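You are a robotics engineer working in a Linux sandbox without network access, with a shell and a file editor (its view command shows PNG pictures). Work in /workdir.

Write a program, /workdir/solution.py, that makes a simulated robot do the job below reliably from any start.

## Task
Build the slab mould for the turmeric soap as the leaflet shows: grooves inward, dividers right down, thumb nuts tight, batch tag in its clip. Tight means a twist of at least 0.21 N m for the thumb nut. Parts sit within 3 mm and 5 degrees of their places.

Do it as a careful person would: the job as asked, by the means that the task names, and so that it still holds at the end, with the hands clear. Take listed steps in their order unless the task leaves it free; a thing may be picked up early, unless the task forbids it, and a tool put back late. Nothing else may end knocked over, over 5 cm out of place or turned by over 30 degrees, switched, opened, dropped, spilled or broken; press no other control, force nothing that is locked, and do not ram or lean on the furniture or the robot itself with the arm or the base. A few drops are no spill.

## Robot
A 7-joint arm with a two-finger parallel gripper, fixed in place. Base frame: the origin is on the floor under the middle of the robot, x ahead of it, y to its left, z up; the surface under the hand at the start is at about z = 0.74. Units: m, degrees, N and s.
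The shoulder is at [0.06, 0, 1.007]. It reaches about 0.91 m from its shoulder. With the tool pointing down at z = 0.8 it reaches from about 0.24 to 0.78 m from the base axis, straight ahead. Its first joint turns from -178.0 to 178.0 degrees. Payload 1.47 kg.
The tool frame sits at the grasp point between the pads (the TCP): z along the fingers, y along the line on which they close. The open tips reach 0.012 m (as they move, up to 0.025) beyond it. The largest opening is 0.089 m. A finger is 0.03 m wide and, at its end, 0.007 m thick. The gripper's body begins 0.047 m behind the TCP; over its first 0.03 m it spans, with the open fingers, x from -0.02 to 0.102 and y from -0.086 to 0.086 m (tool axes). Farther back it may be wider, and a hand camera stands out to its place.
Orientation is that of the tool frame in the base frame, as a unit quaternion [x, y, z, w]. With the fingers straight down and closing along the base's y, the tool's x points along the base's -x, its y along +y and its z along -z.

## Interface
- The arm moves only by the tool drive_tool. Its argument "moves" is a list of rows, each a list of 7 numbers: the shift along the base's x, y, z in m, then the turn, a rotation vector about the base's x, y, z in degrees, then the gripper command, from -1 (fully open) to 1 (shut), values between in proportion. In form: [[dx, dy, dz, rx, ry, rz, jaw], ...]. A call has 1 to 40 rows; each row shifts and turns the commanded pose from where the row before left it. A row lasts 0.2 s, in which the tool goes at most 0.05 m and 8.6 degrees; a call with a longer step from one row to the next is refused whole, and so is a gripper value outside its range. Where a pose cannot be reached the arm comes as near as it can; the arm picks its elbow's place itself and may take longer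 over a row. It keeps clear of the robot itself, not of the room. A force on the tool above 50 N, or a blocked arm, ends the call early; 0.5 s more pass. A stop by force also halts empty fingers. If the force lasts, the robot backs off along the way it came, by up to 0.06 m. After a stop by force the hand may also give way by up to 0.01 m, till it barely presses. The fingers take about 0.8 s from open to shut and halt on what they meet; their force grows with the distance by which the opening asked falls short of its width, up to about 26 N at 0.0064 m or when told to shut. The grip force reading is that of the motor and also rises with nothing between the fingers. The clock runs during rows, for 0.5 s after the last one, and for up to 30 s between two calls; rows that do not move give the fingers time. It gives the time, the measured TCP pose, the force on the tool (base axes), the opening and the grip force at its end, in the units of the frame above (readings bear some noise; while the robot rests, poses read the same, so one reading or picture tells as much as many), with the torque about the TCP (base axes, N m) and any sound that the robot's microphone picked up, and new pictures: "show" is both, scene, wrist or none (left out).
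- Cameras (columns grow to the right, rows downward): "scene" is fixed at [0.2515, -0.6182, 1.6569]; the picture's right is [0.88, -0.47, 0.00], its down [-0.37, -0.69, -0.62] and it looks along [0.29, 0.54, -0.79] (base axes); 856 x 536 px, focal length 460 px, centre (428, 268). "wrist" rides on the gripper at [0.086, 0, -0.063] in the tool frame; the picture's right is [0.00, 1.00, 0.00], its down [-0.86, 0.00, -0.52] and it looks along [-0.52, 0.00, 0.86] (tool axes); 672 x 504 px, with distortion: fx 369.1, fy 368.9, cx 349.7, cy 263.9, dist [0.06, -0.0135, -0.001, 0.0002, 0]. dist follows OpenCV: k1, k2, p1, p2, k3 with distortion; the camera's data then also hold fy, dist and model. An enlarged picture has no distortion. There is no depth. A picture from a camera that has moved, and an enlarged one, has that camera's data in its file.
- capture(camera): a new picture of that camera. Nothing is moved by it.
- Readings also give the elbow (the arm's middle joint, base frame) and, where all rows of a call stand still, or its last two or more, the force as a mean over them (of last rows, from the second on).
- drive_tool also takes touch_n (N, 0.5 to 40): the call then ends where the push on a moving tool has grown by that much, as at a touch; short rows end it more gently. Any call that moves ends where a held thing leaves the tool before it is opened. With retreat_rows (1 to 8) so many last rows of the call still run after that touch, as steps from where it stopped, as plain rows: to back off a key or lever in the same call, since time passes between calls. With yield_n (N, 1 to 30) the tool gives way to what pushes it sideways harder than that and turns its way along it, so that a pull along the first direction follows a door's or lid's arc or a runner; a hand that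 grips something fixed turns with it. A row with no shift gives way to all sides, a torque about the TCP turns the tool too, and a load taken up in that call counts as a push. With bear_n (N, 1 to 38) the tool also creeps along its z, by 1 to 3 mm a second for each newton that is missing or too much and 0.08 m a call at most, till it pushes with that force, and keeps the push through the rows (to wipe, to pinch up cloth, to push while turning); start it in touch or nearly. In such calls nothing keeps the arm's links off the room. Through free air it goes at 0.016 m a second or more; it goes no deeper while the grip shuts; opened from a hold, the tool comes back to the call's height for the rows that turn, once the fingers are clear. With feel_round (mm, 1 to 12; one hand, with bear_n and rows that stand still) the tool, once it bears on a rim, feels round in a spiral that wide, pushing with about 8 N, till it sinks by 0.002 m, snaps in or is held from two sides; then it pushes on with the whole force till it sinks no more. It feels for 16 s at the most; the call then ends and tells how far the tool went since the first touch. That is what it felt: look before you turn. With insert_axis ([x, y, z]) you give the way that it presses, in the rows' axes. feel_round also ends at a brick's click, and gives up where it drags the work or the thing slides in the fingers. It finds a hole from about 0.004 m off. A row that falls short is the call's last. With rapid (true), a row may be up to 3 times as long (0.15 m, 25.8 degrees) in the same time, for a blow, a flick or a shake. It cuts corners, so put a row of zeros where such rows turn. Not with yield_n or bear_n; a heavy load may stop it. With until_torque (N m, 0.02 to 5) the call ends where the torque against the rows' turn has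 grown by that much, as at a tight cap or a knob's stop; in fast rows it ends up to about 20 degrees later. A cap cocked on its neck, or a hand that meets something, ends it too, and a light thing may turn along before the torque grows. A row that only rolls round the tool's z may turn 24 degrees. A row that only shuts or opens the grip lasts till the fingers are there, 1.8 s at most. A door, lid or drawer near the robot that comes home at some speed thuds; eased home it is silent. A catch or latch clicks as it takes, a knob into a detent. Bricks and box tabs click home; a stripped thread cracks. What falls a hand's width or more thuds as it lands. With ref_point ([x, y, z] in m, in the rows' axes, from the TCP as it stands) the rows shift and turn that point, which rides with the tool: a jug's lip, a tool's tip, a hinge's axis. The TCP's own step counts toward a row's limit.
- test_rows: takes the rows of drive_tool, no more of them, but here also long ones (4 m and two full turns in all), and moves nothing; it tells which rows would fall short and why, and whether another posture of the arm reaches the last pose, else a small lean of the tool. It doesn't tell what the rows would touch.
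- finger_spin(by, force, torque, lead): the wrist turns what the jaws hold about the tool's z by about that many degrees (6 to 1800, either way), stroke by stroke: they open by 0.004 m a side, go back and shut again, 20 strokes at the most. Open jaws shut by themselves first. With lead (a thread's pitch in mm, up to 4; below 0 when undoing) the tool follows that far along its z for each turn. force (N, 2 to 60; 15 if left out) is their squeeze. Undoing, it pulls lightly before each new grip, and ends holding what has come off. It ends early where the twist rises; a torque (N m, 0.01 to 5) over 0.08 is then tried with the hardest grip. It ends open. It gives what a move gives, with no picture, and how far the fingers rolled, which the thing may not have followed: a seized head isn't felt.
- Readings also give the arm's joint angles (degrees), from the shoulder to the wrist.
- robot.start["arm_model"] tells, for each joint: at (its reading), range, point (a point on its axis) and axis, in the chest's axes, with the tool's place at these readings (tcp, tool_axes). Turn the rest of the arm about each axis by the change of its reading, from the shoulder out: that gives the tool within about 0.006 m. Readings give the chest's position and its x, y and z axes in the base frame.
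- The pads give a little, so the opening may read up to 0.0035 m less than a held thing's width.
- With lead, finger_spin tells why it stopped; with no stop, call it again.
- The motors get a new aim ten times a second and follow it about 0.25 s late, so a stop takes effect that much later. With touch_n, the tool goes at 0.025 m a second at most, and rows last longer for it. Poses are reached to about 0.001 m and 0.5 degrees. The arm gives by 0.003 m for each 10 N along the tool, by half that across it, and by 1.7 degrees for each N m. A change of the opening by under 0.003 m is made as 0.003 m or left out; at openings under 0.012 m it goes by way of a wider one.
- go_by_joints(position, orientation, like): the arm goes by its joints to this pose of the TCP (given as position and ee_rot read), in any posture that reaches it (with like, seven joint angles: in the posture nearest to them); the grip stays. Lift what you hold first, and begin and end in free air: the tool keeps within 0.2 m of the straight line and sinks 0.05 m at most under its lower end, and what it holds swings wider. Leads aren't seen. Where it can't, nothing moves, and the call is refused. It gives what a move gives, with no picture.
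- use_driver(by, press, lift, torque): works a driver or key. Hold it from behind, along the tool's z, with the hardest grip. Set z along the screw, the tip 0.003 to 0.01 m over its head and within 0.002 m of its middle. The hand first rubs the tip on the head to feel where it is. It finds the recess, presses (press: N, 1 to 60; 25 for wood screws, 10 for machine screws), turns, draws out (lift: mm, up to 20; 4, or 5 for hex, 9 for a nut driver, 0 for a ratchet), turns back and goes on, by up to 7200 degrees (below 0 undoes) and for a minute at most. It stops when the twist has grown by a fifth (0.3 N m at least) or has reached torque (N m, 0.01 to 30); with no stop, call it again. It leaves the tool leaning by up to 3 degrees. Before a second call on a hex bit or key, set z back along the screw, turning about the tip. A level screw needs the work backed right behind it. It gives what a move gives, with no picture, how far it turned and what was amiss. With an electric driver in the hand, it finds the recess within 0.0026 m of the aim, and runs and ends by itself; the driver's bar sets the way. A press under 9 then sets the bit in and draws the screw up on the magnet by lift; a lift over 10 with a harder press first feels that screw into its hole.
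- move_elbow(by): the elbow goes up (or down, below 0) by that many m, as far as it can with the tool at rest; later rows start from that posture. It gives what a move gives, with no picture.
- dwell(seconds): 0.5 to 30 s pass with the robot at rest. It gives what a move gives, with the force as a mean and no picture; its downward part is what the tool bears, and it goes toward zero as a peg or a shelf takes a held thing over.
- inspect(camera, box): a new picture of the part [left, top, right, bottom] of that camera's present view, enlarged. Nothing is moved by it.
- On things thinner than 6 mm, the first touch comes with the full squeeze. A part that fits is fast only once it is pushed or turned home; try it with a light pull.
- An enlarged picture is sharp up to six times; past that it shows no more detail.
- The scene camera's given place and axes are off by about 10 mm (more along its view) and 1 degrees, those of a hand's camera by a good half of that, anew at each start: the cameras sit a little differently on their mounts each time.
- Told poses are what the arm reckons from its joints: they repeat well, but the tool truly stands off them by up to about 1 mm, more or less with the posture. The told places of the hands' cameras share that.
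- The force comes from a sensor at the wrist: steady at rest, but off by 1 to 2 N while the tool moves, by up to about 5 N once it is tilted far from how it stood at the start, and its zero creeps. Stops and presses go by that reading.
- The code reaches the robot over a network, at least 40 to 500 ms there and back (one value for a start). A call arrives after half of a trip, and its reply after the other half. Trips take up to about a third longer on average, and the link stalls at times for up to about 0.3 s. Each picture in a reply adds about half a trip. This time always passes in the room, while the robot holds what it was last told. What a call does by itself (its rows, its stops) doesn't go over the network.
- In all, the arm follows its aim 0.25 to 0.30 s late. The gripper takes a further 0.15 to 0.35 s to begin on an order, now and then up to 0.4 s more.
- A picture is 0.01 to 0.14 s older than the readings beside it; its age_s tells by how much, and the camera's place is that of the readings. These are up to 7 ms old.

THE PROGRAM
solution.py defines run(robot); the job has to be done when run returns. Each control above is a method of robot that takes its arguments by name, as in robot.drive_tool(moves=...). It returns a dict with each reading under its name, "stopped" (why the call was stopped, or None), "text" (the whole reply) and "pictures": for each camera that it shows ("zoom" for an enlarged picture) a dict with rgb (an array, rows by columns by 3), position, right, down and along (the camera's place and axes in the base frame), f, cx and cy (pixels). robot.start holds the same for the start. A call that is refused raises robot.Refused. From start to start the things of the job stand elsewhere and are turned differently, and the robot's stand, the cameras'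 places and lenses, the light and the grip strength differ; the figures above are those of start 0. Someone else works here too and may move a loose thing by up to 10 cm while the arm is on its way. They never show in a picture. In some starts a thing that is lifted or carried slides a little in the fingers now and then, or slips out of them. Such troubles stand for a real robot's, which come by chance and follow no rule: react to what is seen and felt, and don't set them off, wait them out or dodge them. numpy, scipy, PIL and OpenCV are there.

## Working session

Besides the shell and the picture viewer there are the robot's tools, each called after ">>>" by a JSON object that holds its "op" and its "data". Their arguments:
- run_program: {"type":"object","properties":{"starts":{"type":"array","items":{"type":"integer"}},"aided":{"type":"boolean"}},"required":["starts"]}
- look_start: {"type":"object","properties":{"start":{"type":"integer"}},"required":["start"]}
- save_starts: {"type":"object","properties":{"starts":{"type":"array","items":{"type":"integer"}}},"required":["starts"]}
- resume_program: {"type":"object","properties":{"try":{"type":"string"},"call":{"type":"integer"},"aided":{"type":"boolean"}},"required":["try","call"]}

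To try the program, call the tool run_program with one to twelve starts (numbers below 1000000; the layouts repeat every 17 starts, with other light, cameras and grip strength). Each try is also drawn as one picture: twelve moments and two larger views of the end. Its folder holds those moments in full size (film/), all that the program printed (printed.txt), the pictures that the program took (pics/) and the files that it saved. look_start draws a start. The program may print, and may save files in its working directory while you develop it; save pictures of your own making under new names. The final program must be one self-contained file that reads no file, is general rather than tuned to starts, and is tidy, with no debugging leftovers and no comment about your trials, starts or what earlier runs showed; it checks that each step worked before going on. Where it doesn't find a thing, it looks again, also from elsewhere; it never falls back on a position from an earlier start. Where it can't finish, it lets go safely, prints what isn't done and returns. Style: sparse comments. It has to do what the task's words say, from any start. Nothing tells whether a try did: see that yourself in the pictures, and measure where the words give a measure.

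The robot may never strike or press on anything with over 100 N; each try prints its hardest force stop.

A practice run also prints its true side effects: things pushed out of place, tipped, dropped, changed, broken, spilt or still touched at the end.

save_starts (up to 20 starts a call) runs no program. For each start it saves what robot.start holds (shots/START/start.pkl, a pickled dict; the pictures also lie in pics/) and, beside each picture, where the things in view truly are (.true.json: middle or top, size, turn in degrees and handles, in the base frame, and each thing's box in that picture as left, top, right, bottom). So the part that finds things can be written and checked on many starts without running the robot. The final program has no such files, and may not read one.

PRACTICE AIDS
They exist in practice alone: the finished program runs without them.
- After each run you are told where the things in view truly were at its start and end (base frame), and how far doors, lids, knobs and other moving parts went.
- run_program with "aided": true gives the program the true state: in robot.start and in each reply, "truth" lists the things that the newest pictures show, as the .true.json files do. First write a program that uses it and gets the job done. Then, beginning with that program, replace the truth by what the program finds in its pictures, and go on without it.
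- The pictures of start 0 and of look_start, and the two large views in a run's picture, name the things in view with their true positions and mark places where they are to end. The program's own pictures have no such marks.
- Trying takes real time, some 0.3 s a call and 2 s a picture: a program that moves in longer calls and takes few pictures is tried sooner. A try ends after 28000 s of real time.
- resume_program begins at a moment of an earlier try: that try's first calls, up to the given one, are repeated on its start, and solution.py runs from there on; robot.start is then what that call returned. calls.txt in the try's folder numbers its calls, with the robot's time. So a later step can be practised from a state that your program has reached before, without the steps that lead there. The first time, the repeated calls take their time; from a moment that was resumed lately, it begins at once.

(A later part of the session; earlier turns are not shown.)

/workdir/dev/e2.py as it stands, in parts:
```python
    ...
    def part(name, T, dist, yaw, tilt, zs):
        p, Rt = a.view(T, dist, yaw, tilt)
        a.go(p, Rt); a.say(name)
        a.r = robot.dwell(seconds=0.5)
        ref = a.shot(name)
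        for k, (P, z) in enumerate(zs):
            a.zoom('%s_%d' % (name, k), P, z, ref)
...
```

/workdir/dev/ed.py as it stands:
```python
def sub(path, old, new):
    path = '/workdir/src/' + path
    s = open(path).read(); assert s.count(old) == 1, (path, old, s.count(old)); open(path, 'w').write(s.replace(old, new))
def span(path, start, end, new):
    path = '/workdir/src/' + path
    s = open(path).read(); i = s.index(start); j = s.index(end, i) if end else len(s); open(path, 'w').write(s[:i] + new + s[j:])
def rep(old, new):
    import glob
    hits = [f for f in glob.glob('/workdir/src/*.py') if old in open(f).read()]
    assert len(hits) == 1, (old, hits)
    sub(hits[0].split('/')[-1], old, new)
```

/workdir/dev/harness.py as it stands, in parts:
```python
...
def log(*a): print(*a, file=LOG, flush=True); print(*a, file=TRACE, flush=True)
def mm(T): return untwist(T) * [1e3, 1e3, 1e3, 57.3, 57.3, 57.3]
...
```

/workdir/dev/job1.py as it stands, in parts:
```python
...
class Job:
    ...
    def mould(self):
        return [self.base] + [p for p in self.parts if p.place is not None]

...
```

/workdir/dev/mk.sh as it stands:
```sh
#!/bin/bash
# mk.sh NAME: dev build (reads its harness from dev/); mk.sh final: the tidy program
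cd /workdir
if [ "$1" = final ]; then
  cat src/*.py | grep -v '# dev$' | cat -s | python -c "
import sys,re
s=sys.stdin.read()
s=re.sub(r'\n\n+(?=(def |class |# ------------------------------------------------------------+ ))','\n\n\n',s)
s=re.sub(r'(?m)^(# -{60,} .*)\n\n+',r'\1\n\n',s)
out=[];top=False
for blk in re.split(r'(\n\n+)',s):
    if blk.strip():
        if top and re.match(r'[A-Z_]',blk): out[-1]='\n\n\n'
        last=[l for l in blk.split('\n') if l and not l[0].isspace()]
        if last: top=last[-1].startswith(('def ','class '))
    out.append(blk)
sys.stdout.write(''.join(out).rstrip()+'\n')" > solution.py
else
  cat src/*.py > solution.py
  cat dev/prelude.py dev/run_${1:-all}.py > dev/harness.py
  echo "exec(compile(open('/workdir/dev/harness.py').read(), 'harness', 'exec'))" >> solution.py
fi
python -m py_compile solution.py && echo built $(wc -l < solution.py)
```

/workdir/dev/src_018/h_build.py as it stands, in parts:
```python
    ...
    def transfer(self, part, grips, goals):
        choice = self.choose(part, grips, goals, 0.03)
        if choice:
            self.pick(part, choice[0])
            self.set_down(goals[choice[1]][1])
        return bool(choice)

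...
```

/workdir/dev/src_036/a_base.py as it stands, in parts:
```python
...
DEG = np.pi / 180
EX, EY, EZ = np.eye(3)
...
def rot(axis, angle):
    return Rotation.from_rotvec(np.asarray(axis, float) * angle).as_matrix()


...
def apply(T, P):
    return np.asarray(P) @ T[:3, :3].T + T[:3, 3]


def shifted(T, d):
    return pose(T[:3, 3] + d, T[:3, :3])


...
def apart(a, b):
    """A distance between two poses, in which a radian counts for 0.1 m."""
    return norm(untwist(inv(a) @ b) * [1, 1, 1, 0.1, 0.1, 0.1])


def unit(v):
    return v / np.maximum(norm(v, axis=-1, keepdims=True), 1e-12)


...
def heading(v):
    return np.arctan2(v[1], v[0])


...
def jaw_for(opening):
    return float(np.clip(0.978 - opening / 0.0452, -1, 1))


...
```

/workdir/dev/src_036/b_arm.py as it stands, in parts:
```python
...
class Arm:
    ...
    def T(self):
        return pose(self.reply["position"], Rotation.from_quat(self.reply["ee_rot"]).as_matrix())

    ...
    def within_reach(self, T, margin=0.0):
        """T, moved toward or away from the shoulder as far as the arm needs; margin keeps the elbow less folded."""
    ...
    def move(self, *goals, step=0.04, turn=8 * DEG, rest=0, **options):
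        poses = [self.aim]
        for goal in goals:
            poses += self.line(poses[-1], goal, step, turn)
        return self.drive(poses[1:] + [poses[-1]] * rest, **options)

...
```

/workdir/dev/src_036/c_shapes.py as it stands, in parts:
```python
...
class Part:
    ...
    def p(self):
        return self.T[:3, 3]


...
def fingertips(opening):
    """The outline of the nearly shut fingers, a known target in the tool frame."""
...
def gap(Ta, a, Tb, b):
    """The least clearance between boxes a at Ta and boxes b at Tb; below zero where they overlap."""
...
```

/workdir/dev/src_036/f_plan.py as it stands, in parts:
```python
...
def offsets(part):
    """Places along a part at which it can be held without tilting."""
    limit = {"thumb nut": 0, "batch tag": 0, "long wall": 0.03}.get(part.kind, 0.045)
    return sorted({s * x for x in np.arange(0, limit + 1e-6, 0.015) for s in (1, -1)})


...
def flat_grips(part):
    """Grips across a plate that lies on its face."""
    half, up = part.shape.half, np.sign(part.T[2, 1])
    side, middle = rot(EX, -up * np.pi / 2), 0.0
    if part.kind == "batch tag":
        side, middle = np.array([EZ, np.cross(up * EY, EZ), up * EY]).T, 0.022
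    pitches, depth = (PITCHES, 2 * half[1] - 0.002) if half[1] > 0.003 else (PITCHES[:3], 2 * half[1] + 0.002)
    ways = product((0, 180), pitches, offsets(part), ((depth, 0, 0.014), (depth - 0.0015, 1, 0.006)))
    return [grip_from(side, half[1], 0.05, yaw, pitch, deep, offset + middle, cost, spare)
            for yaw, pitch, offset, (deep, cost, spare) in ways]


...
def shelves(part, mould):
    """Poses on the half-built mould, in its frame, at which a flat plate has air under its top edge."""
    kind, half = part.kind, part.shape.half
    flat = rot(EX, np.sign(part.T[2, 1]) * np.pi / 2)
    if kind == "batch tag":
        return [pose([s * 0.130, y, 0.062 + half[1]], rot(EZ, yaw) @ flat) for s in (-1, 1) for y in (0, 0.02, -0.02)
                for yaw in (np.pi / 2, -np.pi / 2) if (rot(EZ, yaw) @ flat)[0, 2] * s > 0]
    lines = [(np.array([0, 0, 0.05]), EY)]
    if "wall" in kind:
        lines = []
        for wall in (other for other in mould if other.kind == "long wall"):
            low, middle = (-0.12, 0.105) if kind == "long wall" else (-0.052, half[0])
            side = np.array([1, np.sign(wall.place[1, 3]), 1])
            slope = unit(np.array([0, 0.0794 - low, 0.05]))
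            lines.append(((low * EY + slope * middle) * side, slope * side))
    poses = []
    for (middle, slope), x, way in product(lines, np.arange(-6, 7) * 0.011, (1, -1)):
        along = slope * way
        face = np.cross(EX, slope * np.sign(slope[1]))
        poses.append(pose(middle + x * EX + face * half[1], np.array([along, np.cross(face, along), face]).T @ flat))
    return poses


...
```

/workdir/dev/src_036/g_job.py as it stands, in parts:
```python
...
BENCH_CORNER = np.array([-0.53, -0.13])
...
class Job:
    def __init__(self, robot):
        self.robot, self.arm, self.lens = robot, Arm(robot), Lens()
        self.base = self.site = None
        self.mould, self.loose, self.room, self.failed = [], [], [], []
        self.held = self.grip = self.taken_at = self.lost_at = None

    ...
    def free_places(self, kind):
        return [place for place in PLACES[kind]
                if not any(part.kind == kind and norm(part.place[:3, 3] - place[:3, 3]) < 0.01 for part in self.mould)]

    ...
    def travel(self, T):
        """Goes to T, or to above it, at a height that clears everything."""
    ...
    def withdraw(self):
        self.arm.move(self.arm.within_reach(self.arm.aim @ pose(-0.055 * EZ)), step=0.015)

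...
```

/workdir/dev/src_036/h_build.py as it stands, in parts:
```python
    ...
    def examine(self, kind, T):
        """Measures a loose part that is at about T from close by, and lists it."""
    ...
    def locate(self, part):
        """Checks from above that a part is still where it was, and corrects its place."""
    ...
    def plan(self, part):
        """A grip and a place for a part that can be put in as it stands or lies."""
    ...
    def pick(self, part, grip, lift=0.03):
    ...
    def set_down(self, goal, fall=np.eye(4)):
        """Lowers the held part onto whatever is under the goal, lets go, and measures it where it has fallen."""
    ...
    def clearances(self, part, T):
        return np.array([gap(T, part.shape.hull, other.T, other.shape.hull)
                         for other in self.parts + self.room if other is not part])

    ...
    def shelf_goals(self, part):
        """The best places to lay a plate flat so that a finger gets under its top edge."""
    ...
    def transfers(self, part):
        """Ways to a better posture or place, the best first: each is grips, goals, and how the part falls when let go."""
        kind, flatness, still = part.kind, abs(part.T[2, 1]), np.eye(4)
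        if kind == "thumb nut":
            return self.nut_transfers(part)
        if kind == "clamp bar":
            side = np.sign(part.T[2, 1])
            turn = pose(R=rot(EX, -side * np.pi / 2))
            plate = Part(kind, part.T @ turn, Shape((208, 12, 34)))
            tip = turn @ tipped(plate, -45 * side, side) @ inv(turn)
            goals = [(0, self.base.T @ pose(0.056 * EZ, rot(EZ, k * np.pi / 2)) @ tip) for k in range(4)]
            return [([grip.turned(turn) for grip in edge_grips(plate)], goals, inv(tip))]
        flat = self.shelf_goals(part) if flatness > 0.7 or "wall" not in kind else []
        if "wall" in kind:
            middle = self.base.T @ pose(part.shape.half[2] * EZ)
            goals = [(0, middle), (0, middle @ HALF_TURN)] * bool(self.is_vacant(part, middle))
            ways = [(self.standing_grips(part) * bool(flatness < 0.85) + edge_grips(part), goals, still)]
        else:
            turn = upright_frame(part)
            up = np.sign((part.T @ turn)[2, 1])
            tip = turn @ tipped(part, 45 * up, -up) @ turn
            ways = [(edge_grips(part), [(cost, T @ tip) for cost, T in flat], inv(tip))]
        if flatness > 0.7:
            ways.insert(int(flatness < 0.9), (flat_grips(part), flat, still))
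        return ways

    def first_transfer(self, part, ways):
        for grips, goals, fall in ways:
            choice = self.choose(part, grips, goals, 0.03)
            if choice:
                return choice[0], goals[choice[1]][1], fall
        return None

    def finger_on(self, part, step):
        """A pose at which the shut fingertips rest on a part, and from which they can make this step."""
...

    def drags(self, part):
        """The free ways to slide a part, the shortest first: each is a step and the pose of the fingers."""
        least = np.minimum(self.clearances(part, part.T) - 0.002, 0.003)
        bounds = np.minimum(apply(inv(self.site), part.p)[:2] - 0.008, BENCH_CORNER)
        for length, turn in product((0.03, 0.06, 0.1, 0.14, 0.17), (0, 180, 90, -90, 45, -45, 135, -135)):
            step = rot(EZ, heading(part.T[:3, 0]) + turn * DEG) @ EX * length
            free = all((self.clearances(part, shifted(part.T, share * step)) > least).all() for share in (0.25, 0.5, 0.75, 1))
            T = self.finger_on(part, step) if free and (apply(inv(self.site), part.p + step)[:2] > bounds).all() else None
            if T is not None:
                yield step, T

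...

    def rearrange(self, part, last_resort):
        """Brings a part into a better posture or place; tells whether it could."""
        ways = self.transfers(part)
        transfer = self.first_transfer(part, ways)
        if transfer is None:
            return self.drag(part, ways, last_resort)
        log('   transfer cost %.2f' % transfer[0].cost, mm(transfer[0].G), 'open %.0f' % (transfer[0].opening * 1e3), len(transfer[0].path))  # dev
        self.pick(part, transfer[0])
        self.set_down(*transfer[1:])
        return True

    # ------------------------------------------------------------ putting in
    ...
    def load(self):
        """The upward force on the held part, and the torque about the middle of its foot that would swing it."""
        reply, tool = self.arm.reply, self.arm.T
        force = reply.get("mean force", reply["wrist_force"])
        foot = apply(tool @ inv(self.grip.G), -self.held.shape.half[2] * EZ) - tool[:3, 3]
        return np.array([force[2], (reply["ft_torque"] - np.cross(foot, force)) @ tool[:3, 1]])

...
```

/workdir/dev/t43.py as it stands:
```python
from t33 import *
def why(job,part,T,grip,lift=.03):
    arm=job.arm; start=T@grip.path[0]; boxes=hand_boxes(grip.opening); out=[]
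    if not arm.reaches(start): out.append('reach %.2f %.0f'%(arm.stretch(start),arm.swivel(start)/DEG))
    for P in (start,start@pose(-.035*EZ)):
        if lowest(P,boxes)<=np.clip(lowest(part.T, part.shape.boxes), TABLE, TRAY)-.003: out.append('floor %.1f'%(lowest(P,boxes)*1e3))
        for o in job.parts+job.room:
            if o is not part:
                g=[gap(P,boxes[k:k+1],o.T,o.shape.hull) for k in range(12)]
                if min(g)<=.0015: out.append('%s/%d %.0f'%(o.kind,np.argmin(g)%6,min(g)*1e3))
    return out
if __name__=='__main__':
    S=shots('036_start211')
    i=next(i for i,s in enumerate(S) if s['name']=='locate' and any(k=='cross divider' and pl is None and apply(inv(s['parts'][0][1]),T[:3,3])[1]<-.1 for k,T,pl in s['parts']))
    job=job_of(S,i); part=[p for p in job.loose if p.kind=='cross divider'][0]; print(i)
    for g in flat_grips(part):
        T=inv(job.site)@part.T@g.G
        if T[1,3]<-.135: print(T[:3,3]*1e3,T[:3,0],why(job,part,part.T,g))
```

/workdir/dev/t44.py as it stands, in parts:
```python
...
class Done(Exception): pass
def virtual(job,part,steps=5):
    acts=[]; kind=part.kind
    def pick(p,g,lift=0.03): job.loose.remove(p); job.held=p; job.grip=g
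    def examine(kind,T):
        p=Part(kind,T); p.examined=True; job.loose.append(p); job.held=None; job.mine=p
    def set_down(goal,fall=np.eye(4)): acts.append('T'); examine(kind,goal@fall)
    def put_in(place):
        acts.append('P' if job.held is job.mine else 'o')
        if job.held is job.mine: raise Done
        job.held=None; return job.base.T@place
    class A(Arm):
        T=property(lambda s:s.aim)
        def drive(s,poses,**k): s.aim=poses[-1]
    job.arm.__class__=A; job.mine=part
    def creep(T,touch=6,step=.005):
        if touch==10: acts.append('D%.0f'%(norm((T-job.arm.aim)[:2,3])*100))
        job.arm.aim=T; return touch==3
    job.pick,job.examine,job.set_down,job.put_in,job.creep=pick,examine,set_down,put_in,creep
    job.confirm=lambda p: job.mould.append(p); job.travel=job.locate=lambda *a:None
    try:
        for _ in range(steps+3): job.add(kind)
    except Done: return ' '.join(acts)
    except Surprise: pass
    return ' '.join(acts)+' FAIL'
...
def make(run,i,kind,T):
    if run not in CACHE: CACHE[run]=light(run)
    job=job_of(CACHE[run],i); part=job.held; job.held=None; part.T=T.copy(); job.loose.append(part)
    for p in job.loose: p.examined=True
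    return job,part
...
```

```bash
cd /workdir/dev; cat > e1.py <<'EOF'
from ed import *
rep("np.arange(-6, 7) * 0.011", "np.arange(-10, 11) * 0.011")
rep('''    limit = {"thumb nut": 0, "batch tag": 0, "long wall": 0.03}.get(part.kind, 0.045)
    return sorted({s * x for x in np.arange(0, limit + 1e-6, 0.015) for s in (1, -1)})
''','''    limit = {"thumb nut": 0, "batch tag": 0, "long wall": 0.03}.get(part.kind, 0.045)
    return sorted({s * x for x in np.arange(0, limit + 1e-6, 0.015) for s in (1, -1)})
''')
rep('''    ways = product((0, 180), pitches, offsets(part), ((depth, 0, 0.014), (depth - 0.0015, 1, 0.006)))
''','''    ends = [-0.06, 0.06] * ("divider" in part.kind)
    ways = product((0, 180), pitches, offsets(part) + ends, ((depth, 0, 0.014), (depth - 0.0015, 1, 0.006)))
''')
EOF
python e1.py; ./mk.sh all; cat t33.py | head -40; OMP_NUM_THREADS=1 python t44.py 1 2 6 13 15 57 71 83 & OMP_NUM_THREADS=1 python t44.py 2 5 7 12 18 20 38 39 50 54 84; wait
```

```text
built 2051
"""offline job at a shot"""
from lib import *
class R: start=pickle.load(open('/workdir/shots/0/start.pkl','rb'))
def job_of(S,i):
    s=S[i]; ps=shot_parts(s); job=Job(R); job.mould=[p for p in ps if p.place is not None or p.kind in('base','clip')]; job.loose=[p for p in ps if p not in job.mould]
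    job.base=job.mould[0]; first=next(x for x in S if len(x['parts'])>5); job.site=first['parts'][0][1]; job.room=furniture(job.site)+racks(shot_parts(first))
    job.arm.reply=dict(job.arm.reply,position=s['T'][:3,3],ee_rot=Rotation.from_matrix(s['T'][:3,:3]).as_quat())
    if s['held']: job.held=Part(s['held'][0],s['T']@inv(s['held'][1])); job.grip=Grip(s['held'][1],.004,0)
    return job
2 5 212 cross divider [197  25 -13] [ 0 97 24] 90 | o o o D6 D6 D6 D6 D6 FAIL 6s
1 2 204 short wall [447  68   9] [   0 -100    0] 82 | o T P 6s
2 7 212 cross divider [179  21  -7] [ -1  88 -47] 88 | T P 1s
1 6 204 cross divider [230  70   5] [ -1 100  -2] -117 | D3 D3 D6 D3 FAIL 11s
2 12 179 short wall [178  18  -2] [  0 -90  43] 90 | D3 D3 D3 D3 D3 D3 D3 D3 FAIL 67s
1 13 205 short wall [195  14  -1] [ 0 81 59] 82 | o D6 D3 D3 D3 D3 D3 D3 FAIL 60s
2 18 179 cross divider [93 47 51] [   0 -100    0] 80 | D6 D3 D3 D3 D3 D3 D3 D3 FAIL 21s
2 20 179 clamp bar [-503   46   -6] [ 0 53 85] 100 | o D14 D10 D10 D10 D10 D10 D10 FAIL 10s
2 38 181 cross divider [203  73  -3] [  2  85 -52] -91 | o o o D3 D3 D3 D3 D3 FAIL 11s
2 39 181 cross divider [163  24   0] [ -9 -90  43] 79 | D6 FAIL 7s
2 50 183 cross divider [194  38 -12] [  0 -98 -22] 89 | o D3 D3 D3 D3 D3 D3 D3 FAIL 9s
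2 54 183 batch tag [ 97 -31  58] [-11 -98 -17] 127 |  FAIL 1s
1 15 205 long divider [-198  -20   -6] [ -1 -89  46] 95 | o D10 D17 D17 D17 D17 D17 D17 FAIL 65s
2 84 220 cross divider [210  63   6] [   1 -100   -4] 79 | o o o D3 D6 D6 D6 D6 FAIL 13s
1 57 175 short wall [209  59  -1] [ 0 82 57] 92 |  FAIL 14s
1 71 210 cross divider [171  23  -4] [  0 -81  58] 88 | o o D6 D3 D3 D3 D3 D3 FAIL 31s
1 83 177 cross divider [194  41 -12] [ -1 -97 -23] 93 | o o D3 D3 D3 D3 D3 D3 FAIL 7s
```

```bash
cd /workdir; cat src/b_arm.py
```

```text
# ---------------------------------------------------------------- arm

class Arm:
    FOLD, STRETCH = 0.2, 0.632

    def __init__(self, robot):
        self.robot = robot
        self.reply = robot.start
        self.jaw = -1.0
        self.aim = self.T
        model = robot.start["arm_model"]
        chest = pose(robot.start["chest position"], np.array(robot.start["chest axes"]).T)
        self.at = np.radians(model["at"])
        self.limits = np.radians(model["range"])
        self.points = apply(chest, model["point"])
        self.axes = unit(np.array(model["axis"]) @ chest[:3, :3].T)
        self.home = chest @ pose(model["tcp"], np.array(model["tool_axes"]).T)
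        self.shoulder = self.points[1]

    @property
    def T(self):
        return pose(self.reply["position"], Rotation.from_quat(self.reply["ee_rot"]).as_matrix())

    @property
    def opening(self):
        return self.reply["gripper_width"]

    def forward(self, q):
        T, J = np.eye(4), np.zeros((6, 7))
        for i in range(7):
            axis, point = T[:3, :3] @ self.axes[i], apply(T, self.points[i])
            J[:3, i], J[3:, i] = np.cross(point, axis), axis
            T = T @ about(self.points[i], rot(self.axes[i], q[i] - self.at[i]))
        T = T @ self.home
        J[:3] += np.cross(J[3:].T, T[:3, 3]).T
        return T, J

    def posture(self, T):
        """Joint angles for T with the elbow up, and how far they leave the tool from it."""
        q = np.array([self.bearing(T), 0.3, 0, 1.7, 0, 1.2, -self.swivel(T)])
        free = [0, 1, 3, 4, 5, 6]
        for _ in range(60):
            now, J = self.forward(q)
            e = np.r_[T[:3, 3] - now[:3, 3], rotvec(T[:3, :3] @ now[:3, :3].T)]
            if norm(e) < 1e-4:
                break
            J = J[:, free]
            q[free] += np.clip(J.T @ np.linalg.solve(J @ J.T + 1e-4 * np.eye(6), e), -0.25, 0.25)
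            q = np.clip(q, self.limits[:, 0] + 0.08, self.limits[:, 1] - 0.08)
        return q, norm(e)

    def bearing(self, T):
        return heading(T[:3, 3] - self.shoulder)

    def swivel(self, T):
        """Turn of the hand from the middle of the wrist's range."""
        return wrap(heading(T[:3, 1]) + np.pi / 2 - self.bearing(T))

    def wrist(self, T):
        return T[:3, 3] - 0.247 * T[:3, 2] - self.shoulder

    def stretch(self, T):
        """Distance from shoulder to wrist that T needs."""
        along = self.wrist(T) @ T[:3, 2]
        return np.hypot(norm(self.wrist(T) - along * T[:3, 2]) - 0.076, along)

    def reaches(self, T):
        return self.FOLD < self.stretch(T) < self.STRETCH and abs(self.swivel(T)) < 160 * DEG

    def within_reach(self, T, margin=0.0):
        """T, moved toward or away from the shoulder as far as the arm needs; margin keeps the elbow less folded."""
        outward = unit((T[:3, 3] - self.shoulder) * [1, 1, 0])
        for _ in range(150):
            folded = self.stretch(T) < self.FOLD + margin or self.wrist(T) @ outward < 0.15
            if not folded and self.stretch(T) < self.STRETCH:
                break
            T = shifted(T, outward * (0.003 if folded else -0.003))
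        return T

    def drive(self, poses, **options):
        """One row for each pose. Returns why it stopped, or None."""
        for first in range(0, len(poses), 40):
            path = [self.aim] + list(poses[first:first + 40])
            rows = [[*(b[:3, 3] - a[:3, 3]), *np.degrees(rotvec(b[:3, :3] @ a[:3, :3].T)), self.jaw]
                    for a, b in zip(path, path[1:])]
            self.reply = self.robot.drive_tool(moves=np.round(rows, 6).tolist(), **options)
            self.aim = path[-1]
            if self.reply["stopped"]:
                here = self.T
                near = [self.between(a, b, s) for a, b in zip(path, path[1:]) for s in np.linspace(0, 1, 11)]
                self.aim = min(near, key=lambda T: apart(T, here))
                if apart(self.aim, here) > 0.003:
                    self.aim = here
                log('      stop:', self.reply["stopped"][:90])  # dev
                return self.reply["stopped"]
            if apart(self.aim, self.T) > 0.02 and "bear_n" not in options:
                self.aim = self.T
                return "fell short"
        return None

    @staticmethod
    def between(a, b, s):
        R = Rotation.from_rotvec(s * rotvec(b[:3, :3] @ a[:3, :3].T)).as_matrix() @ a[:3, :3]
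        return pose(a[:3, 3] + s * (b[:3, 3] - a[:3, 3]), R)

    def line(self, a, b, step=0.04, turn=8 * DEG):
        """Poses from a to b, turning the way that keeps the wrist in its range."""
        yaw = self.swivel(b) - self.swivel(a) + wrap(self.bearing(b) - self.bearing(a))
        back = pose(b[:3, 3], rot(EZ, -yaw) @ b[:3, :3])
        angle = np.hypot(yaw, norm(rotvec(back[:3, :3] @ a[:3, :3].T)))
        n = int(max(1, np.ceil(norm(b[:3, 3] - a[:3, 3]) / step), np.ceil(angle / turn)))
        poses = []
        for s in np.arange(1, n + 1) / n:
            T = self.between(a, back, s)
            poses.append(pose(T[:3, 3], rot(EZ, s * yaw) @ T[:3, :3]))
        return poses

    def move(self, *goals, step=0.04, turn=8 * DEG, rest=0, **options):
        poses = [self.aim]
        for goal in goals:
            poses += self.line(poses[-1], goal, step, turn)
        return self.drive(poses[1:] + [poses[-1]] * rest, **options)

    def shift(self, d, **options):
        return self.move(shifted(self.aim, d), **options)

    def unwind(self):
        """Turns the wrist to the middle of its range."""
        turn = np.radians(self.reply["joint angles"][6])
        n = int(abs(turn) / (8 * DEG)) + 1
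        self.drive([self.aim @ pose(R=rot(EZ, -turn * k / n)) for k in range(1, n + 1)])

    def elbow_up(self):
        """Brings the arm back to its upright posture where it has drifted from it."""
        drift = abs(self.reply["joint angles"][2])
        if drift < 18:
            return
        q, miss = self.posture(self.aim)
        try:
            if drift > 33:
                self.reply = self.robot.move_elbow(by=0.3)
            if miss < 0.002:
                self.reply = self.robot.go_by_joints(position=self.aim[:3, 3].tolist(), like=np.degrees(q).tolist(),
                                                     orientation=Rotation.from_matrix(self.aim[:3, :3]).as_quat().tolist())
        except self.robot.Refused:
            log('   refused')  # dev
            self.aim = self.T

    def grip(self, opening):
        self.jaw = 1.0 if opening <= 0 else jaw_for(opening)
        return self.drive([self.aim] * 3)

    def rest(self, rows=4):
        return self.drive([self.aim] * rows)
```

```bash
cd /workdir/dev; cat > t45.py <<'EOF'
from t44 import *
from t43 import why
C=pickle.load(open('cases%s.pkl'%sys.argv[1],'rb'))
for k in map(int,sys.argv[2:]):
    job,part=make(*C[k]); S=inv(job.site)
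    print('== case',k,part.kind,np.round((S@part.T)[:3,3]*1e3),np.round(part.T[2,:3]*100),'%.0f'%(heading((S@part.T)[:3,0])/DEG),'shoulder',np.round(apply(S,job.arm.shoulder)*1e3))
    print('  mould',[p.kind for p in job.mould[2:]])
    print('  near',[(p.kind,np.round(apply(S,p.p)*1e3).astype(int).tolist()) for p in job.loose+job.room if p is not part and gap(part.T,part.shape.hull,p.T,p.shape.hull)<.08])
    others=[o for o in job.parts+job.room if o is not part]
    least=np.minimum(job.clearances(part,part.T)-.002,.003)
    ways=job.transfers(part); print('  ways',[(len(g),len(o)) for g,o,_ in ways])
    start=part.T
    for name,d in (('own',part.T[:3,0]*[1,1,0]*-np.sign(part.T[:3,0]@job.site[:3,1])),('site',-job.site[:3,1])):
      for L in (.06,.1,.14,.17,.2):
        step=unit(d)*L
        bad={others[i].kind for share in (.25,.5,.75,1) for i in np.nonzero(job.clearances(part,shifted(start,share*step))<=least)[0]}
        f=job.finger_on(part,step) is not None
        part.T=shifted(start,step-.01*unit(step)); h=bool(job.plan(part)),bool(job.first_transfer(part,ways)); part.T=start
        print('   ',name,L,bad,'finger',f,'helps',h)
EOF
OMP_NUM_THREADS=1 python t45.py 1 6 13 15 57 71 83 > /tmp/o1 & OMP_NUM_THREADS=1 python t45.py 2 5 12 18 38 39 50 84 > /tmp/o2; wait; cat /tmp/o1 /tmp/o2 | grep -v shelves | cut -c1-260
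```

```text
== case 6 cross divider [230.  70.   5.] [ -0. 100.  -2.] -117 shoulder [  -8. -493.  246.]
  mould ['long wall', 'long wall', 'short wall', 'short wall', 'long divider', 'long divider', 'cross divider', 'cross divider', 'cross divider']
  near [('thumb nut', [216, -30, -4]), ('thumb nut', [253, -115, -4]), ('leaflet', [0, 170, -20]), ('rack', [245, 104, 12]), ('rack', [327, 94, 12]), ('rack', [286, 99, 12]), ('rack', [367, 89, 12])]
  ways [(108, 1), (1710, 1)]
    own 0.06 {'thumb nut'} finger True helps (False, False)
    own 0.1 {'thumb nut', 'long wall', 'base'} finger True helps (False, False)
    own 0.14 {'thumb nut', 'long wall', 'base'} finger True helps (False, False)
    own 0.17 {'thumb nut', 'long wall', 'base'} finger True helps (False, False)
    own 0.2 {'thumb nut', 'long wall', 'base'} finger True helps (False, False)
    site 0.06 {'thumb nut', 'rack'} finger True helps (False, False)
    site 0.1 {'thumb nut', 'rack'} finger True helps (False, False)
    site 0.14 {'thumb nut', 'rack'} finger True helps (False, False)
    site 0.17 {'thumb nut', 'rack'} finger True helps (False, False)
    site 0.2 {'thumb nut', 'rack'} finger True helps (False, False)
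== case 13 short wall [195.  14.  -1.] [-0. 81. 59.] 82 shoulder [ 104. -450.  247.]
  mould ['long wall', 'long wall']
  near [('cross divider', [271, 49, 13]), ('cross divider', [231, 54, 13]), ('thumb nut', [221, -147, -4]), ('thumb nut', [214, -80, -4]), ('leaflet', [0, 170, -20]), ('rack', [271, 49, 13]), ('rack', [231, 54, 13]), ('rack', [312, 44, 13])]
  ways [(2722, 2), (308, 24)]
    own 0.06 {'base'} finger True helps (False, False)
    own 0.1 {'base'} finger True helps (False, False)
    own 0.14 {'base'} finger True helps (False, True)
    own 0.17 {'base'} finger True helps (True, True)
    own 0.2 {'base'} finger True helps (True, True)
    site 0.06 {'cross divider', 'thumb nut', 'rack'} finger True helps (True, True)
    site 0.1 {'cross divider', 'thumb nut', 'rack'} finger True helps (False, False)
    site 0.14 {'cross divider', 'thumb nut', 'rack'} finger True helps (False, True)
    site 0.17 {'cross divider', 'thumb nut', 'rack'} finger True helps (True, True)
    site 0.2 {'cross divider', 'thumb nut', 'rack'} finger True helps (True, True)
== case 15 long divider [-198.  -20.   -6.] [ -1. -89.  46.] 95 shoulder [ 104. -450.  247.]
  mould ['long wall', 'long wall', 'short wall', 'short wall']
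  near [('clamp bar', [-231, -10, -7]), ('clamp bar', [-279, -14, -6]), ('leaflet', [0, 170, -20])]
  ways [(1710, 19), (108, 19)]
    own 0.06 set() finger True helps (False, False)
    own 0.1 set() finger True helps (False, False)
    own 0.14 set() finger True helps (True, True)
    own 0.17 set() finger True helps (True, True)
    own 0.2 set() finger True helps (True, True)
    site 0.06 {'clamp bar'} finger True helps (False, False)
    site 0.1 {'clamp bar'} finger True helps (False, False)
    site 0.14 {'clamp bar'} finger True helps (True, True)
    site 0.17 {'clamp bar'} finger True helps (True, True)
    site 0.2 {'clamp bar'} finger True helps (True, True)
== case 57 short wall [209.  59.  -1.] [ 0. 82. 57.] 92 shoulder [  32. -416.  246.]
  mould ['long wall', 'long wall', 'short wall']
  near [('cross divider', [237, 99, 13]), ('cross divider', [278, 100, 13]), ('thumb nut', [241, -36, -4]), ('thumb nut', [288, -93, -4]), ('leaflet', [0, 170, -20]), ('rack', [319, 101, 14]), ('rack', [237, 99, 13]), ('rack', [278, 100, 13])]
  ways [(2722, 2), (308, 24)]
    own 0.06 {'thumb nut'} finger True helps (False, True)
    own 0.1 {'thumb nut'} finger True helps (True, True)
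    own 0.14 {'thumb nut'} finger True helps (True, True)
    own 0.17 {'thumb nut'} finger True helps (True, True)
    own 0.2 {'thumb nut'} finger True helps (True, True)
    site 0.06 {'thumb nut'} finger True helps (False, True)
    site 0.1 {'thumb nut'} finger True helps (False, True)
    site 0.14 set() finger True helps (True, True)
    site 0.17 set() finger True helps (True, True)
    site 0.2 set() finger True helps (True, True)
== case 71 cross divider [171.  23.  -4.] [ -0. -81.  58.] 88 shoulder [ 149. -457.  247.]
  mould ['long wall', 'long wall', 'short wall', 'short wall', 'long divider', 'long divider', 'cross divider']
  near [('thumb nut', [205, -51, -4]), ('thumb nut', [254, -145, -4]), ('leaflet', [0, 170, -20]), ('rack', [262, 64, 13]), ('rack', [221, 65, 13])]
  ways [(1710, 14), (108, 14)]
    own 0.06 {'long wall'} finger True helps (False, False)
    own 0.1 {'long wall'} finger True helps (False, False)
    own 0.14 {'long wall'} finger True helps (False, True)
    own 0.17 {'long wall'} finger True helps (False, True)
    own 0.2 {'long wall'} finger True helps (False, True)
    site 0.06 {'long wall'} finger True helps (False, False)
    site 0.1 {'long wall'} finger True helps (False, False)
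    site 0.14 {'thumb nut', 'long wall'} finger True helps (False, True)
    site 0.17 {'thumb nut', 'long wall'} finger True helps (False, True)
    site 0.2 {'thumb nut', 'long wall'} finger True helps (False, True)
== case 83 cross divider [194.  41. -12.] [ -1. -97. -23.] 93 shoulder [  21. -490.  246.]
  mould ['long wall', 'long wall', 'short wall', 'short wall', 'long divider', 'long divider', 'cross divider']
  near [('thumb nut', [280, -84, -4]), ('thumb nut', [230, -66, -4]), ('leaflet', [0, 170, -20]), ('rack', [233, 69, 13]), ('rack', [274, 67, 13])]
  ways [(108, 14), (1710, 14)]
    own 0.06 {'thumb nut'} finger True helps (False, False)
    own 0.1 {'thumb nut'} finger True helps (False, False)
    own 0.14 {'thumb nut'} finger True helps (False, True)
    own 0.17 {'thumb nut'} finger True helps (False, True)
    own 0.2 {'thumb nut'} finger True helps (False, True)
    site 0.06 {'thumb nut'} finger True helps (False, False)
    site 0.1 {'thumb nut'} finger True helps (False, False)
    site 0.14 {'thumb nut'} finger True helps (False, True)
    site 0.17 {'thumb nut'} finger True helps (False, True)
    site 0.2 {'thumb nut'} finger True helps (False, True)
== case 5 cross divider [197.  25. -13.] [-0. 97. 24.] 90 shoulder [  29. -555.  247.]
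  mould ['long wall', 'long wall', 'short wall', 'short wall', 'long divider', 'long divider']
  near [('thumb nut', [232, -89, -4]), ('thumb nut', [283, -134, -4]), ('cross divider', [274, 46, 12]), ('leaflet', [0, 170, -20]), ('rack', [233, 47, 12]), ('rack', [274, 46, 12])]
  ways [(108, 19), (1710, 19)]
    own 0.06 {'thumb nut'} finger True helps (False, False)
    own 0.1 {'thumb nut'} finger True helps (False, False)
    own 0.14 {'thumb nut'} finger True helps (False, True)
    own 0.17 {'thumb nut'} finger True helps (False, True)
    own 0.2 {'thumb nut'} finger True helps (False, True)
    site 0.06 {'thumb nut'} finger True helps (False, False)
    site 0.1 {'thumb nut'} finger True helps (False, False)
    site 0.14 {'thumb nut'} finger True helps (False, True)
    site 0.17 {'thumb nut'} finger True helps (False, True)
    site 0.2 {'thumb nut'} finger True helps (False, True)
== case 12 short wall [178.  18.  -2.] [ -0. -90.  44.] 90 shoulder [ -64. -511.  247.]
  mould ['long wall', 'long wall']
  near [('thumb nut', [229, -60, -4]), ('cross divider', [271, 75, 13]), ('cross divider', [230, 75, 13]), ('leaflet', [0, 170, -20]), ('rack', [271, 75, 13]), ('rack', [230, 75, 13])]
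  ways [(308, 24), (1710, 2)]
    own 0.06 set() finger True helps (False, True)
    own 0.1 set() finger True helps (False, True)
    own 0.14 set() finger True helps (False, True)
    own 0.17 set() finger True helps (True, True)
    own 0.2 set() finger True helps (True, True)
    site 0.06 set() finger True helps (False, True)
    site 0.1 set() finger True helps (False, True)
    site 0.14 set() finger True helps (False, True)
    site 0.17 set() finger True helps (True, True)
    site 0.2 set() finger True helps (True, True)
== case 18 cross divider [93. 47. 51.] [   0. -100.    0.] 80 shoulder [ -64. -511.  247.]
  mould ['long wall', 'long wall', 'short wall', 'short wall', 'long divider', 'long divider', 'cross divider', 'cross divider', 'cross divider']
  near [('leaflet', [0, 170, -20])]
  ways [(108, 1), (1710, 1)]
    own 0.06 {'long wall'} finger True helps (False, False)
    own 0.1 {'long wall'} finger True helps (False, False)
    own 0.14 {'long wall'} finger True helps (False, False)
    own 0.17 {'long wall'} finger True helps (False, False)
    own 0.2 {'long wall'} finger True helps (True, False)
    site 0.06 {'base', 'long wall'} finger True helps (False, False)
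    site 0.1 {'base', 'long wall'} finger True helps (False, False)
    site 0.14 {'base', 'long wall'} finger True helps (False, False)
    site 0.17 {'long wall'} finger True helps (False, False)
    site 0.2 {'base', 'long wall'} finger True helps (True, False)
== case 38 cross divider [203.  73.  -3.] [  2.  86. -52.] -91 shoulder [  92. -526.  248.]
  mould ['long wall', 'long wall', 'short wall', 'short wall', 'long divider', 'long divider']
  near [('thumb nut', [222, -60, -3]), ('cross divider', [271, 73, 13]), ('leaflet', [0, 170, -20]), ('rack', [312, 71, 14]), ('rack', [230, 75, 13]), ('rack', [271, 73, 13])]
  ways [(1710, 18), (108, 18)]
    own 0.06 {'thumb nut'} finger True helps (False, False)
    own 0.1 {'thumb nut'} finger True helps (False, True)
    own 0.14 {'thumb nut', 'rack'} finger True helps (False, True)
    own 0.17 {'thumb nut', 'rack'} finger True helps (False, True)
    own 0.2 {'thumb nut'} finger True helps (False, True)
    site 0.06 {'thumb nut'} finger True helps (False, False)
    site 0.1 {'thumb nut', 'rack'} finger True helps (False, True)
    site 0.14 {'thumb nut', 'rack'} finger True helps (False, True)
    site 0.17 {'thumb nut', 'rack'} finger True helps (False, True)
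    site 0.2 {'thumb nut', 'rack'} finger True helps (False, True)
== case 39 cross divider [163.  24.   0.] [ -9. -90.  43.] 79 shoulder [  92. -526.  248.]
  mould ['long wall', 'long wall', 'short wall', 'short wall', 'long divider', 'long divider', 'cross divider', 'cross divider', 'cross divider']
  near [('thumb nut', [222, -60, -3]), ('leaflet', [0, 170, -20]), ('rack', [230, 75, 13]), ('rack', [271, 73, 13])]
  ways [(1710, 1), (108, 1)]
    own 0.06 {'base', 'short wall', 'long wall'} finger True helps (False, False)
    own 0.1 {'base', 'short wall', 'long wall'} finger False helps (False, False)
    own 0.14 {'base', 'short wall', 'long wall'} finger False helps (False, False)
    own 0.17 {'base', 'short wall', 'long wall'} finger True helps (False, False)
    own 0.2 {'base', 'short wall', 'long wall'} finger True helps (True, False)
    site 0.06 {'base', 'long wall'} finger True helps (False, False)
    site 0.1 {'base', 'long wall'} finger False helps (False, False)
    site 0.14 {'base', 'long wall'} finger True helps (False, False)
    site 0.17 {'base', 'long wall'} finger True helps (False, False)
    site 0.2 {'base', 'long wall'} finger True helps (True, False)
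== case 50 cross divider [194.  38. -12.] [  0. -98. -22.] 89 shoulder [ 135. -440.  246.]
  mould ['long wall', 'long wall', 'short wall', 'short wall', 'long divider', 'long divider', 'cross divider', 'cross divider']
  near [('thumb nut', [228, -69, -4]), ('thumb nut', [277, -110, -4]), ('leaflet', [0, 170, -20]), ('rack', [231, 48, 13]), ('rack', [272, 48, 13])]
  ways [(108, 7), (1710, 7)]
    own 0.06 {'thumb nut'} finger True helps (False, False)
    own 0.1 {'thumb nut'} finger True helps (False, False)
    own 0.14 {'thumb nut'} finger True helps (False, False)
    own 0.17 {'thumb nut'} finger True helps (False, False)
    own 0.2 {'thumb nut'} finger True helps (False, False)
    site 0.06 {'thumb nut'} finger True helps (False, False)
    site 0.1 {'thumb nut'} finger True helps (False, False)
    site 0.14 {'thumb nut'} finger True helps (False, True)
    site 0.17 {'thumb nut'} finger True helps (False, True)
    site 0.2 {'thumb nut'} finger True helps (False, True)
== case 84 cross divider [210.  63.   6.] [   1. -100.   -4.] 79 shoulder [  32. -482.  246.]
  mould ['long wall', 'long wall', 'short wall', 'short wall', 'long divider', 'long divider']
  near [('thumb nut', [211, -79, -4]), ('cross divider', [255, 55, 13]), ('cross divider', [296, 54, 13]), ('leaflet', [0, 170, -20]), ('rack', [214, 56, 13]), ('rack', [255, 55, 13]), ('rack', [296, 54, 13])]
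  ways [(108, 19), (1710, 19)]
    own 0.06 {'base', 'thumb nut'} finger True helps (False, True)
    own 0.1 {'base', 'thumb nut'} finger True helps (False, True)
    own 0.14 {'base', 'thumb nut'} finger True helps (False, True)
    own 0.17 {'base', 'thumb nut'} finger True helps (False, True)
    own 0.2 {'base', 'thumb nut'} finger True helps (False, True)
    site 0.06 {'thumb nut'} finger True helps (False, True)
    site 0.1 {'cross divider', 'thumb nut'} finger True helps (False, True)
    site 0.14 {'cross divider', 'thumb nut'} finger True helps (False, True)
    site 0.17 {'cross divider', 'thumb nut'} finger True helps (False, True)
    site 0.2 {'cross divider', 'thumb nut'} finger True helps (False, True)
```

```bash
cd /workdir/dev; cat > e2.py <<'EOF'
from ed import *
span('h_build.py','    def drags(self, part):','    def rearrange(', '''    def obstacles(self, part, step):
        """What a part would run into if it slid by this step."""
        others = [other for other in self.parts + self.room if other is not part]
        least = np.minimum(self.clearances(part, part.T) - 0.002, 0.001)
        on_way = np.min([self.clearances(part, shifted(part.T, share * step)) for share in np.linspace(0.2, 1, 5)], axis=0)
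        return [other for other, met in zip(others, on_way <= least) if met]

    def drags(self, part):
        """The ways to slide a part, the shortest first: each is a step, the pose of the fingers, and the nuts in the way."""
        bounds = np.minimum(apply(inv(self.site), part.p)[:2] - 0.008, BENCH_CORNER)
        bearings = [*(heading(part.T[:3, 0]) + np.radians([0, 180, 90, -90, 45, -45, 135, -135])),
                    *(heading(-self.site[:3, 1]) + np.radians([0, 8, -8]))]
        for length, bearing in product(np.arange(1, 8) * 0.03, bearings):
            step = rot(EZ, bearing) @ EX * length
            if (apply(inv(self.site), part.p + step)[:2] > bounds).all():
                met = self.obstacles(part, step)
                T = self.finger_on(part, step) if all("nut" in other.kind and other in self.loose for other in met) else None
                if T is not None and (apply(inv(self.site), T[:3, 3] + step)[:2] > bounds - 0.02).all():
                    yield step, T, met

    def can_take(self, part, T, ways):
        """Whether a part could be put in, or moved in one of the ways, if it lay at T."""
        start, part.T = part.T, T
        able = self.plan(part) or self.first_transfer(part, ways)
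        part.T = start
        return bool(able)

    def best_drag(self, part, ways, last_resort):
        """A slide to where a part can be taken; as a last resort, to a new spot where it has most room."""
        best, most = None, -1.0
        for step, T, nuts in self.drags(part):
            end = shifted(part.T, step)
            if nuts and most > 0.5 or any(apart(end, before) < 0.015 for before in self.dragged):
                continue
            if all(self.can_take(part, P, ways) for P in (end, shifted(end, -0.01 * unit(step)))):
                best, most = (step, T, nuts), 1.0
                if not nuts:
                    break
            elif last_resort and not nuts:
                room = self.clearances(part, end).min() + 0.05 * norm(step)
                if room > most:
                    best, most = (step, T, nuts), room
        return best

    def drag(self, part, step, T):
        """Slides a part under the fingertips."""
        arm, slid = self.arm, np.zeros(3)
        log('   drag', step * 1e3, T[:3, 2] * 100)  # dev
        arm.jaw = jaw_for(0.005)
        self.travel(T)
        self.locate(part)
        self.creep(arm.within_reach(shifted(T, 0.02 * EZ)), step=0.02)
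        if self.creep(shifted(T, -0.012 * EZ), touch=3, step=0.003):
            arm.move(shifted(arm.T, -0.0035 * EZ), rest=2)
            self.creep(shifted(arm.aim, step), touch=10)
            slid = (arm.T - T)[:3, 3] * [1, 1, 0]
        self.withdraw()
        self.dragged.append(part.T)
        self.loose.remove(part)
        self.examine(part.kind, shifted(part.T, slid))

''')
rep('''        if transfer is None:
            return self.drag(part, ways, last_resort)
        log('   transfer cost %.2f' % transfer[0].cost, mm(transfer[0].G), 'open %.0f' % (transfer[0].opening * 1e3), len(transfer[0].path))  # dev
        self.pick(part, transfer[0])
        self.set_down(*transfer[1:])
        return True
''','''        if transfer:
            log('   transfer cost %.2f' % transfer[0].cost, mm(transfer[0].G), 'open %.0f' % (transfer[0].opening * 1e3), len(transfer[0].path))  # dev
            self.pick(part, transfer[0])
            self.set_down(*transfer[1:])
            return True
        slide = self.best_drag(part, ways, last_resort)
        if not slide:
            return False
        step, T, nuts = slide
        if nuts and part.kind != "thumb nut":
            return self.rearrange(nuts[0], True)
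        self.drag(part, step, T)
        return True
''')
rep("self.mould, self.loose, self.room, self.failed = [], [], [], []","self.mould, self.loose, self.room, self.failed, self.dragged = [], [], [], [], []")
rep('''            ways.insert(int(flatness < 0.9), (flat_grips(part), flat, still))
''','''            on_fingertips = [(cost + 2, shifted(T, 0.004 * EZ)) for cost, T in flat]
            ways.insert(int(flatness < 0.9), (flat_grips(part), flat + on_fingertips, still))
''')
EOF
python e2.py; ./mk.sh all
python - <<'EOF'
s=open('t44.py').read()
s=s.replace("p=Part(kind,T); p.examined=True; job.loose.append(p); job.held=None; job.mine=p","p=Part(kind,T); p.examined=True; job.loose.append(p); job.held=None\n        if kind==part.kind: job.mine=p")
s=s.replace("def set_down(goal,fall=np.eye(4)): acts.append('T'); examine(kind,goal@fall)","def set_down(goal,fall=np.eye(4)):\n        acts.append('T' if job.held.kind==kind else 'n'); T=goal@fall\n        if 'div' in job.held.kind: T[2,3]=job.base.p[2]+.05+job.held.shape.half[1]\n        examine(job.held.kind,T)")
s=s.replace("range(steps+3)","range(steps+5)")
open('t44.py','w').write(s)
EOF
OMP_NUM_THREADS=1 python t44.py 1 2 6 13 15 57 71 83 & OMP_NUM_THREADS=1 python t44.py 2 5 7 12 18 20 38 39 50 54 84; wait
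```

```text
built 2083
2 5 212 cross divider [197  25 -13] [ 0 97 24] 90 | o o o n D12 T P 6s
1 2 204 short wall [447  68   9] [   0 -100    0] 82 | o T P 7s
2 7 212 cross divider [179  21  -7] [ -1  88 -47] 88 | T P 1s
2 12 179 short wall [178  18  -2] [  0 -90  43] 90 | D3 T P 19s
1 6 204 cross divider [230  70   5] [ -1 100  -2] -117 | D3 D3 D6 D3 D3 FAIL 29s
2 18 179 cross divider [93 47 51] [   0 -100    0] 80 | D6 D3 D3 FAIL 16s
2 20 179 clamp bar [-503   46   -6] [ 0 53 85] 100 | o D15 D3 D3 D3 D9 D3 D3 D3 D3 FAIL 15s
1 13 205 short wall [195  14  -1] [ 0 81 59] 82 | o D6 D3 FAIL 41s
2 38 181 cross divider [203  73  -3] [  2  85 -52] -91 | o o o D3 FAIL 20s
2 39 181 cross divider [163  24   0] [ -9 -90  43] 79 | D6 D6 D3 FAIL 21s
2 50 183 cross divider [194  38 -12] [  0 -98 -22] 89 | o n D15 T P 6s
2 54 183 batch tag [ 97 -31  58] [-11 -98 -17] 127 | T P 0s
1 15 205 long divider [-198  -20   -6] [ -1 -89  46] 95 | o D9 D15 D12 D9 D6 FAIL 39s
2 84 220 cross divider [210  63   6] [   1 -100   -4] 79 | o o o n D18 T P 19s
1 57 175 short wall [209  59  -1] [ 0 82 57] 92 | D6 P 21s
1 71 210 cross divider [171  23  -4] [  0 -81  58] 88 | n D15 T P 22s
1 83 177 cross divider [194  41 -12] [ -1 -97 -23] 93 | o o D3 FAIL 8s
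```

```bash
cd /workdir/dev; cat > t46.py <<'EOF'
from t44 import *
from t43 import why
C=pickle.load(open('cases%s.pkl'%sys.argv[1],'rb'))
for k in map(int,sys.argv[2:]):
    job,part=make(*C[k]); S=inv(job.site)
    print('== case',k,part.kind,np.round((S@part.T)[:3,3]*1e3),np.round(part.T[2,:3]*100),'%.0f'%(heading((S@part.T)[:3,0])/DEG),'shoulder',np.round(apply(S,job.arm.shoulder)*1e3))
    for o in [p for p in job.loose if p.kind==part.kind and p is not part]:
        pl=job.plan(o)
        if pl: job.loose.remove(o); o.place=pl[1]; o.T=job.base.T@pl[1]; job.mould.append(o)
    print('  free',[np.round(p[:2,3]*1e3) for p in job.free_places(part.kind)])
    if 'div' in part.kind: print('  shelves',[(np.round((S@T)[0,3]*1e3),np.round((S@T)[0,2])) for c,T in job.shelf_goals(part)])
    ways=job.transfers(part); print('  ways',[(len(g),len(o)) for g,o,_ in ways])
    for step,T,nuts in job.drags(part):
        print('   ',np.round(S[:3,:3]@step*1e3),len(nuts),job.can_take(part,shifted(part.T,step),ways),job.can_take(part,shifted(part.T,step-.01*unit(step)),ways))
EOF
OMP_NUM_THREADS=1 python t46.py 1 83 15 6 > /tmp/o1 & OMP_NUM_THREADS=1 python t46.py 2 38 18 39 > /tmp/o2; wait; cat /tmp/o1 /tmp/o2 | cut -c1-200
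```

```text
== case 83 cross divider [194.  41. -12.] [ -1. -97. -23.] 93 shoulder [  21. -490.  246.]
  free [array([66.,  0.])]
  shelves [(np.float64(33.0), np.float64(1.0))]
  ways [(108, 2), (1710, 1)]
    [-1. 30.  0.] 0 False False
    [  1. -30.  -0.] 1 False False
    [  0. -30.  -0.] 1 False False
    [  3. -60.  -0.] 1 False False
    [  0. -60.  -0.] 1 False False
    [  4. -90.  -0.] 1 False False
    [  0. -90.  -0.] 1 False False
    [   6. -120.   -0.] 1 False False
    [   0. -120.   -0.] 1 False False
    [   7. -150.   -0.] 1 False False
    [   0. -150.   -0.] 1 False False
== case 15 long divider [-198.  -20.   -6.] [ -1. -89.  46.] 95 shoulder [ 104. -450.  247.]
  free [array([ 0., 27.])]
  shelves [(np.float64(-44.0), np.float64(1.0)), (np.float64(44.0), np.float64(-1.0)), (np.float64(-55.0), np.float64(1.0)), (np.float64(55.0), np.float64(-1.0)), (np.float64(-66.0), np.float64(1.0)),
  ways [(1710, 19), (108, 38)]
    [-3. 30.  0.] 0 False False
    [  3. -30.  -0.] 0 False False
    [  0. -30.   0.] 0 False False
    [  4. -30.  -0.] 0 False False
    [-5. 60.  0.] 0 False False
    [  5. -60.  -0.] 0 False False
    [  8. -59.  -0.] 0 False False
    [  8. -90.  -0.] 0 False False
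    [ 13. -89.  -0.] 0 False False
== case 6 cross divider [230.  70.   5.] [ -0. 100.  -2.] -117 shoulder [  -8. -493.  246.]
  free [array([66.,  0.])]
  shelves [(np.float64(33.0), np.float64(1.0))]
  ways [(108, 2), (1710, 1)]
    [-14. -27.  -0.] 1 False False
    [-27.  14.   0.] 0 False False
    [-29.  -9.  -0.] 0 False False
    [  0. -30.  -0.] 1 False False
    [ -4. -30.  -0.] 1 False False
    [-28. -53.  -0.] 1 False False
== case 38 cross divider [203.  73.  -3.] [  2.  86. -52.] -91 shoulder [  92. -526.  248.]
  free [array([66.,  0.])]
  shelves [(np.float64(32.0), np.float64(1.0))]
  ways [(1710, 1), (108, 2)]
    [ -1. -30.   0.] 0 False False
    [ -0. -30.   0.] 0 False False
    [ -4. -30.   0.] 0 False False
    [ -1. -60.   0.] 1 False False
    [ -0. -60.   0.] 1 False False
    [ -8. -59.   0.] 1 False False
    [ -2. -90.   0.] 1 False False
    [-13. -89.   0.] 1 False False
    [ -17. -119.    0.] 1 False False
    [  -3. -180.    0.] 1 False False
== case 18 cross divider [93. 47. 51.] [   0. -100.    0.] 80 shoulder [ -64. -511.  247.]
  free [array([66.,  0.])]
  shelves [(np.float64(33.0), np.float64(1.0))]
  ways [(108, 2), (1710, 1)]
    [ 5. 30.  0.] 0 False False
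    [ -5. -30.  -0.] 0 False False
    [-17.  25.  -0.] 0 False False
    [-25. -17.  -0.] 0 False False
    [ -4. -30.  -0.] 0 False False
    [11. 59.  0.] 0 False False
== case 39 cross divider [163.  24.   0.] [ -9. -90.  43.] 79 shoulder [  92. -526.  248.]
  free [array([66.,  0.])]
  shelves [(np.float64(33.0), np.float64(1.0))]
  ways [(1710, 1), (108, 2)]
    [ 6. 29. -0.] 0 False False
    [25. 17.  0.] 0 False False
    [ 17. -25.   0.] 0 False False
    [11. 59. -0.] 0 False False
```

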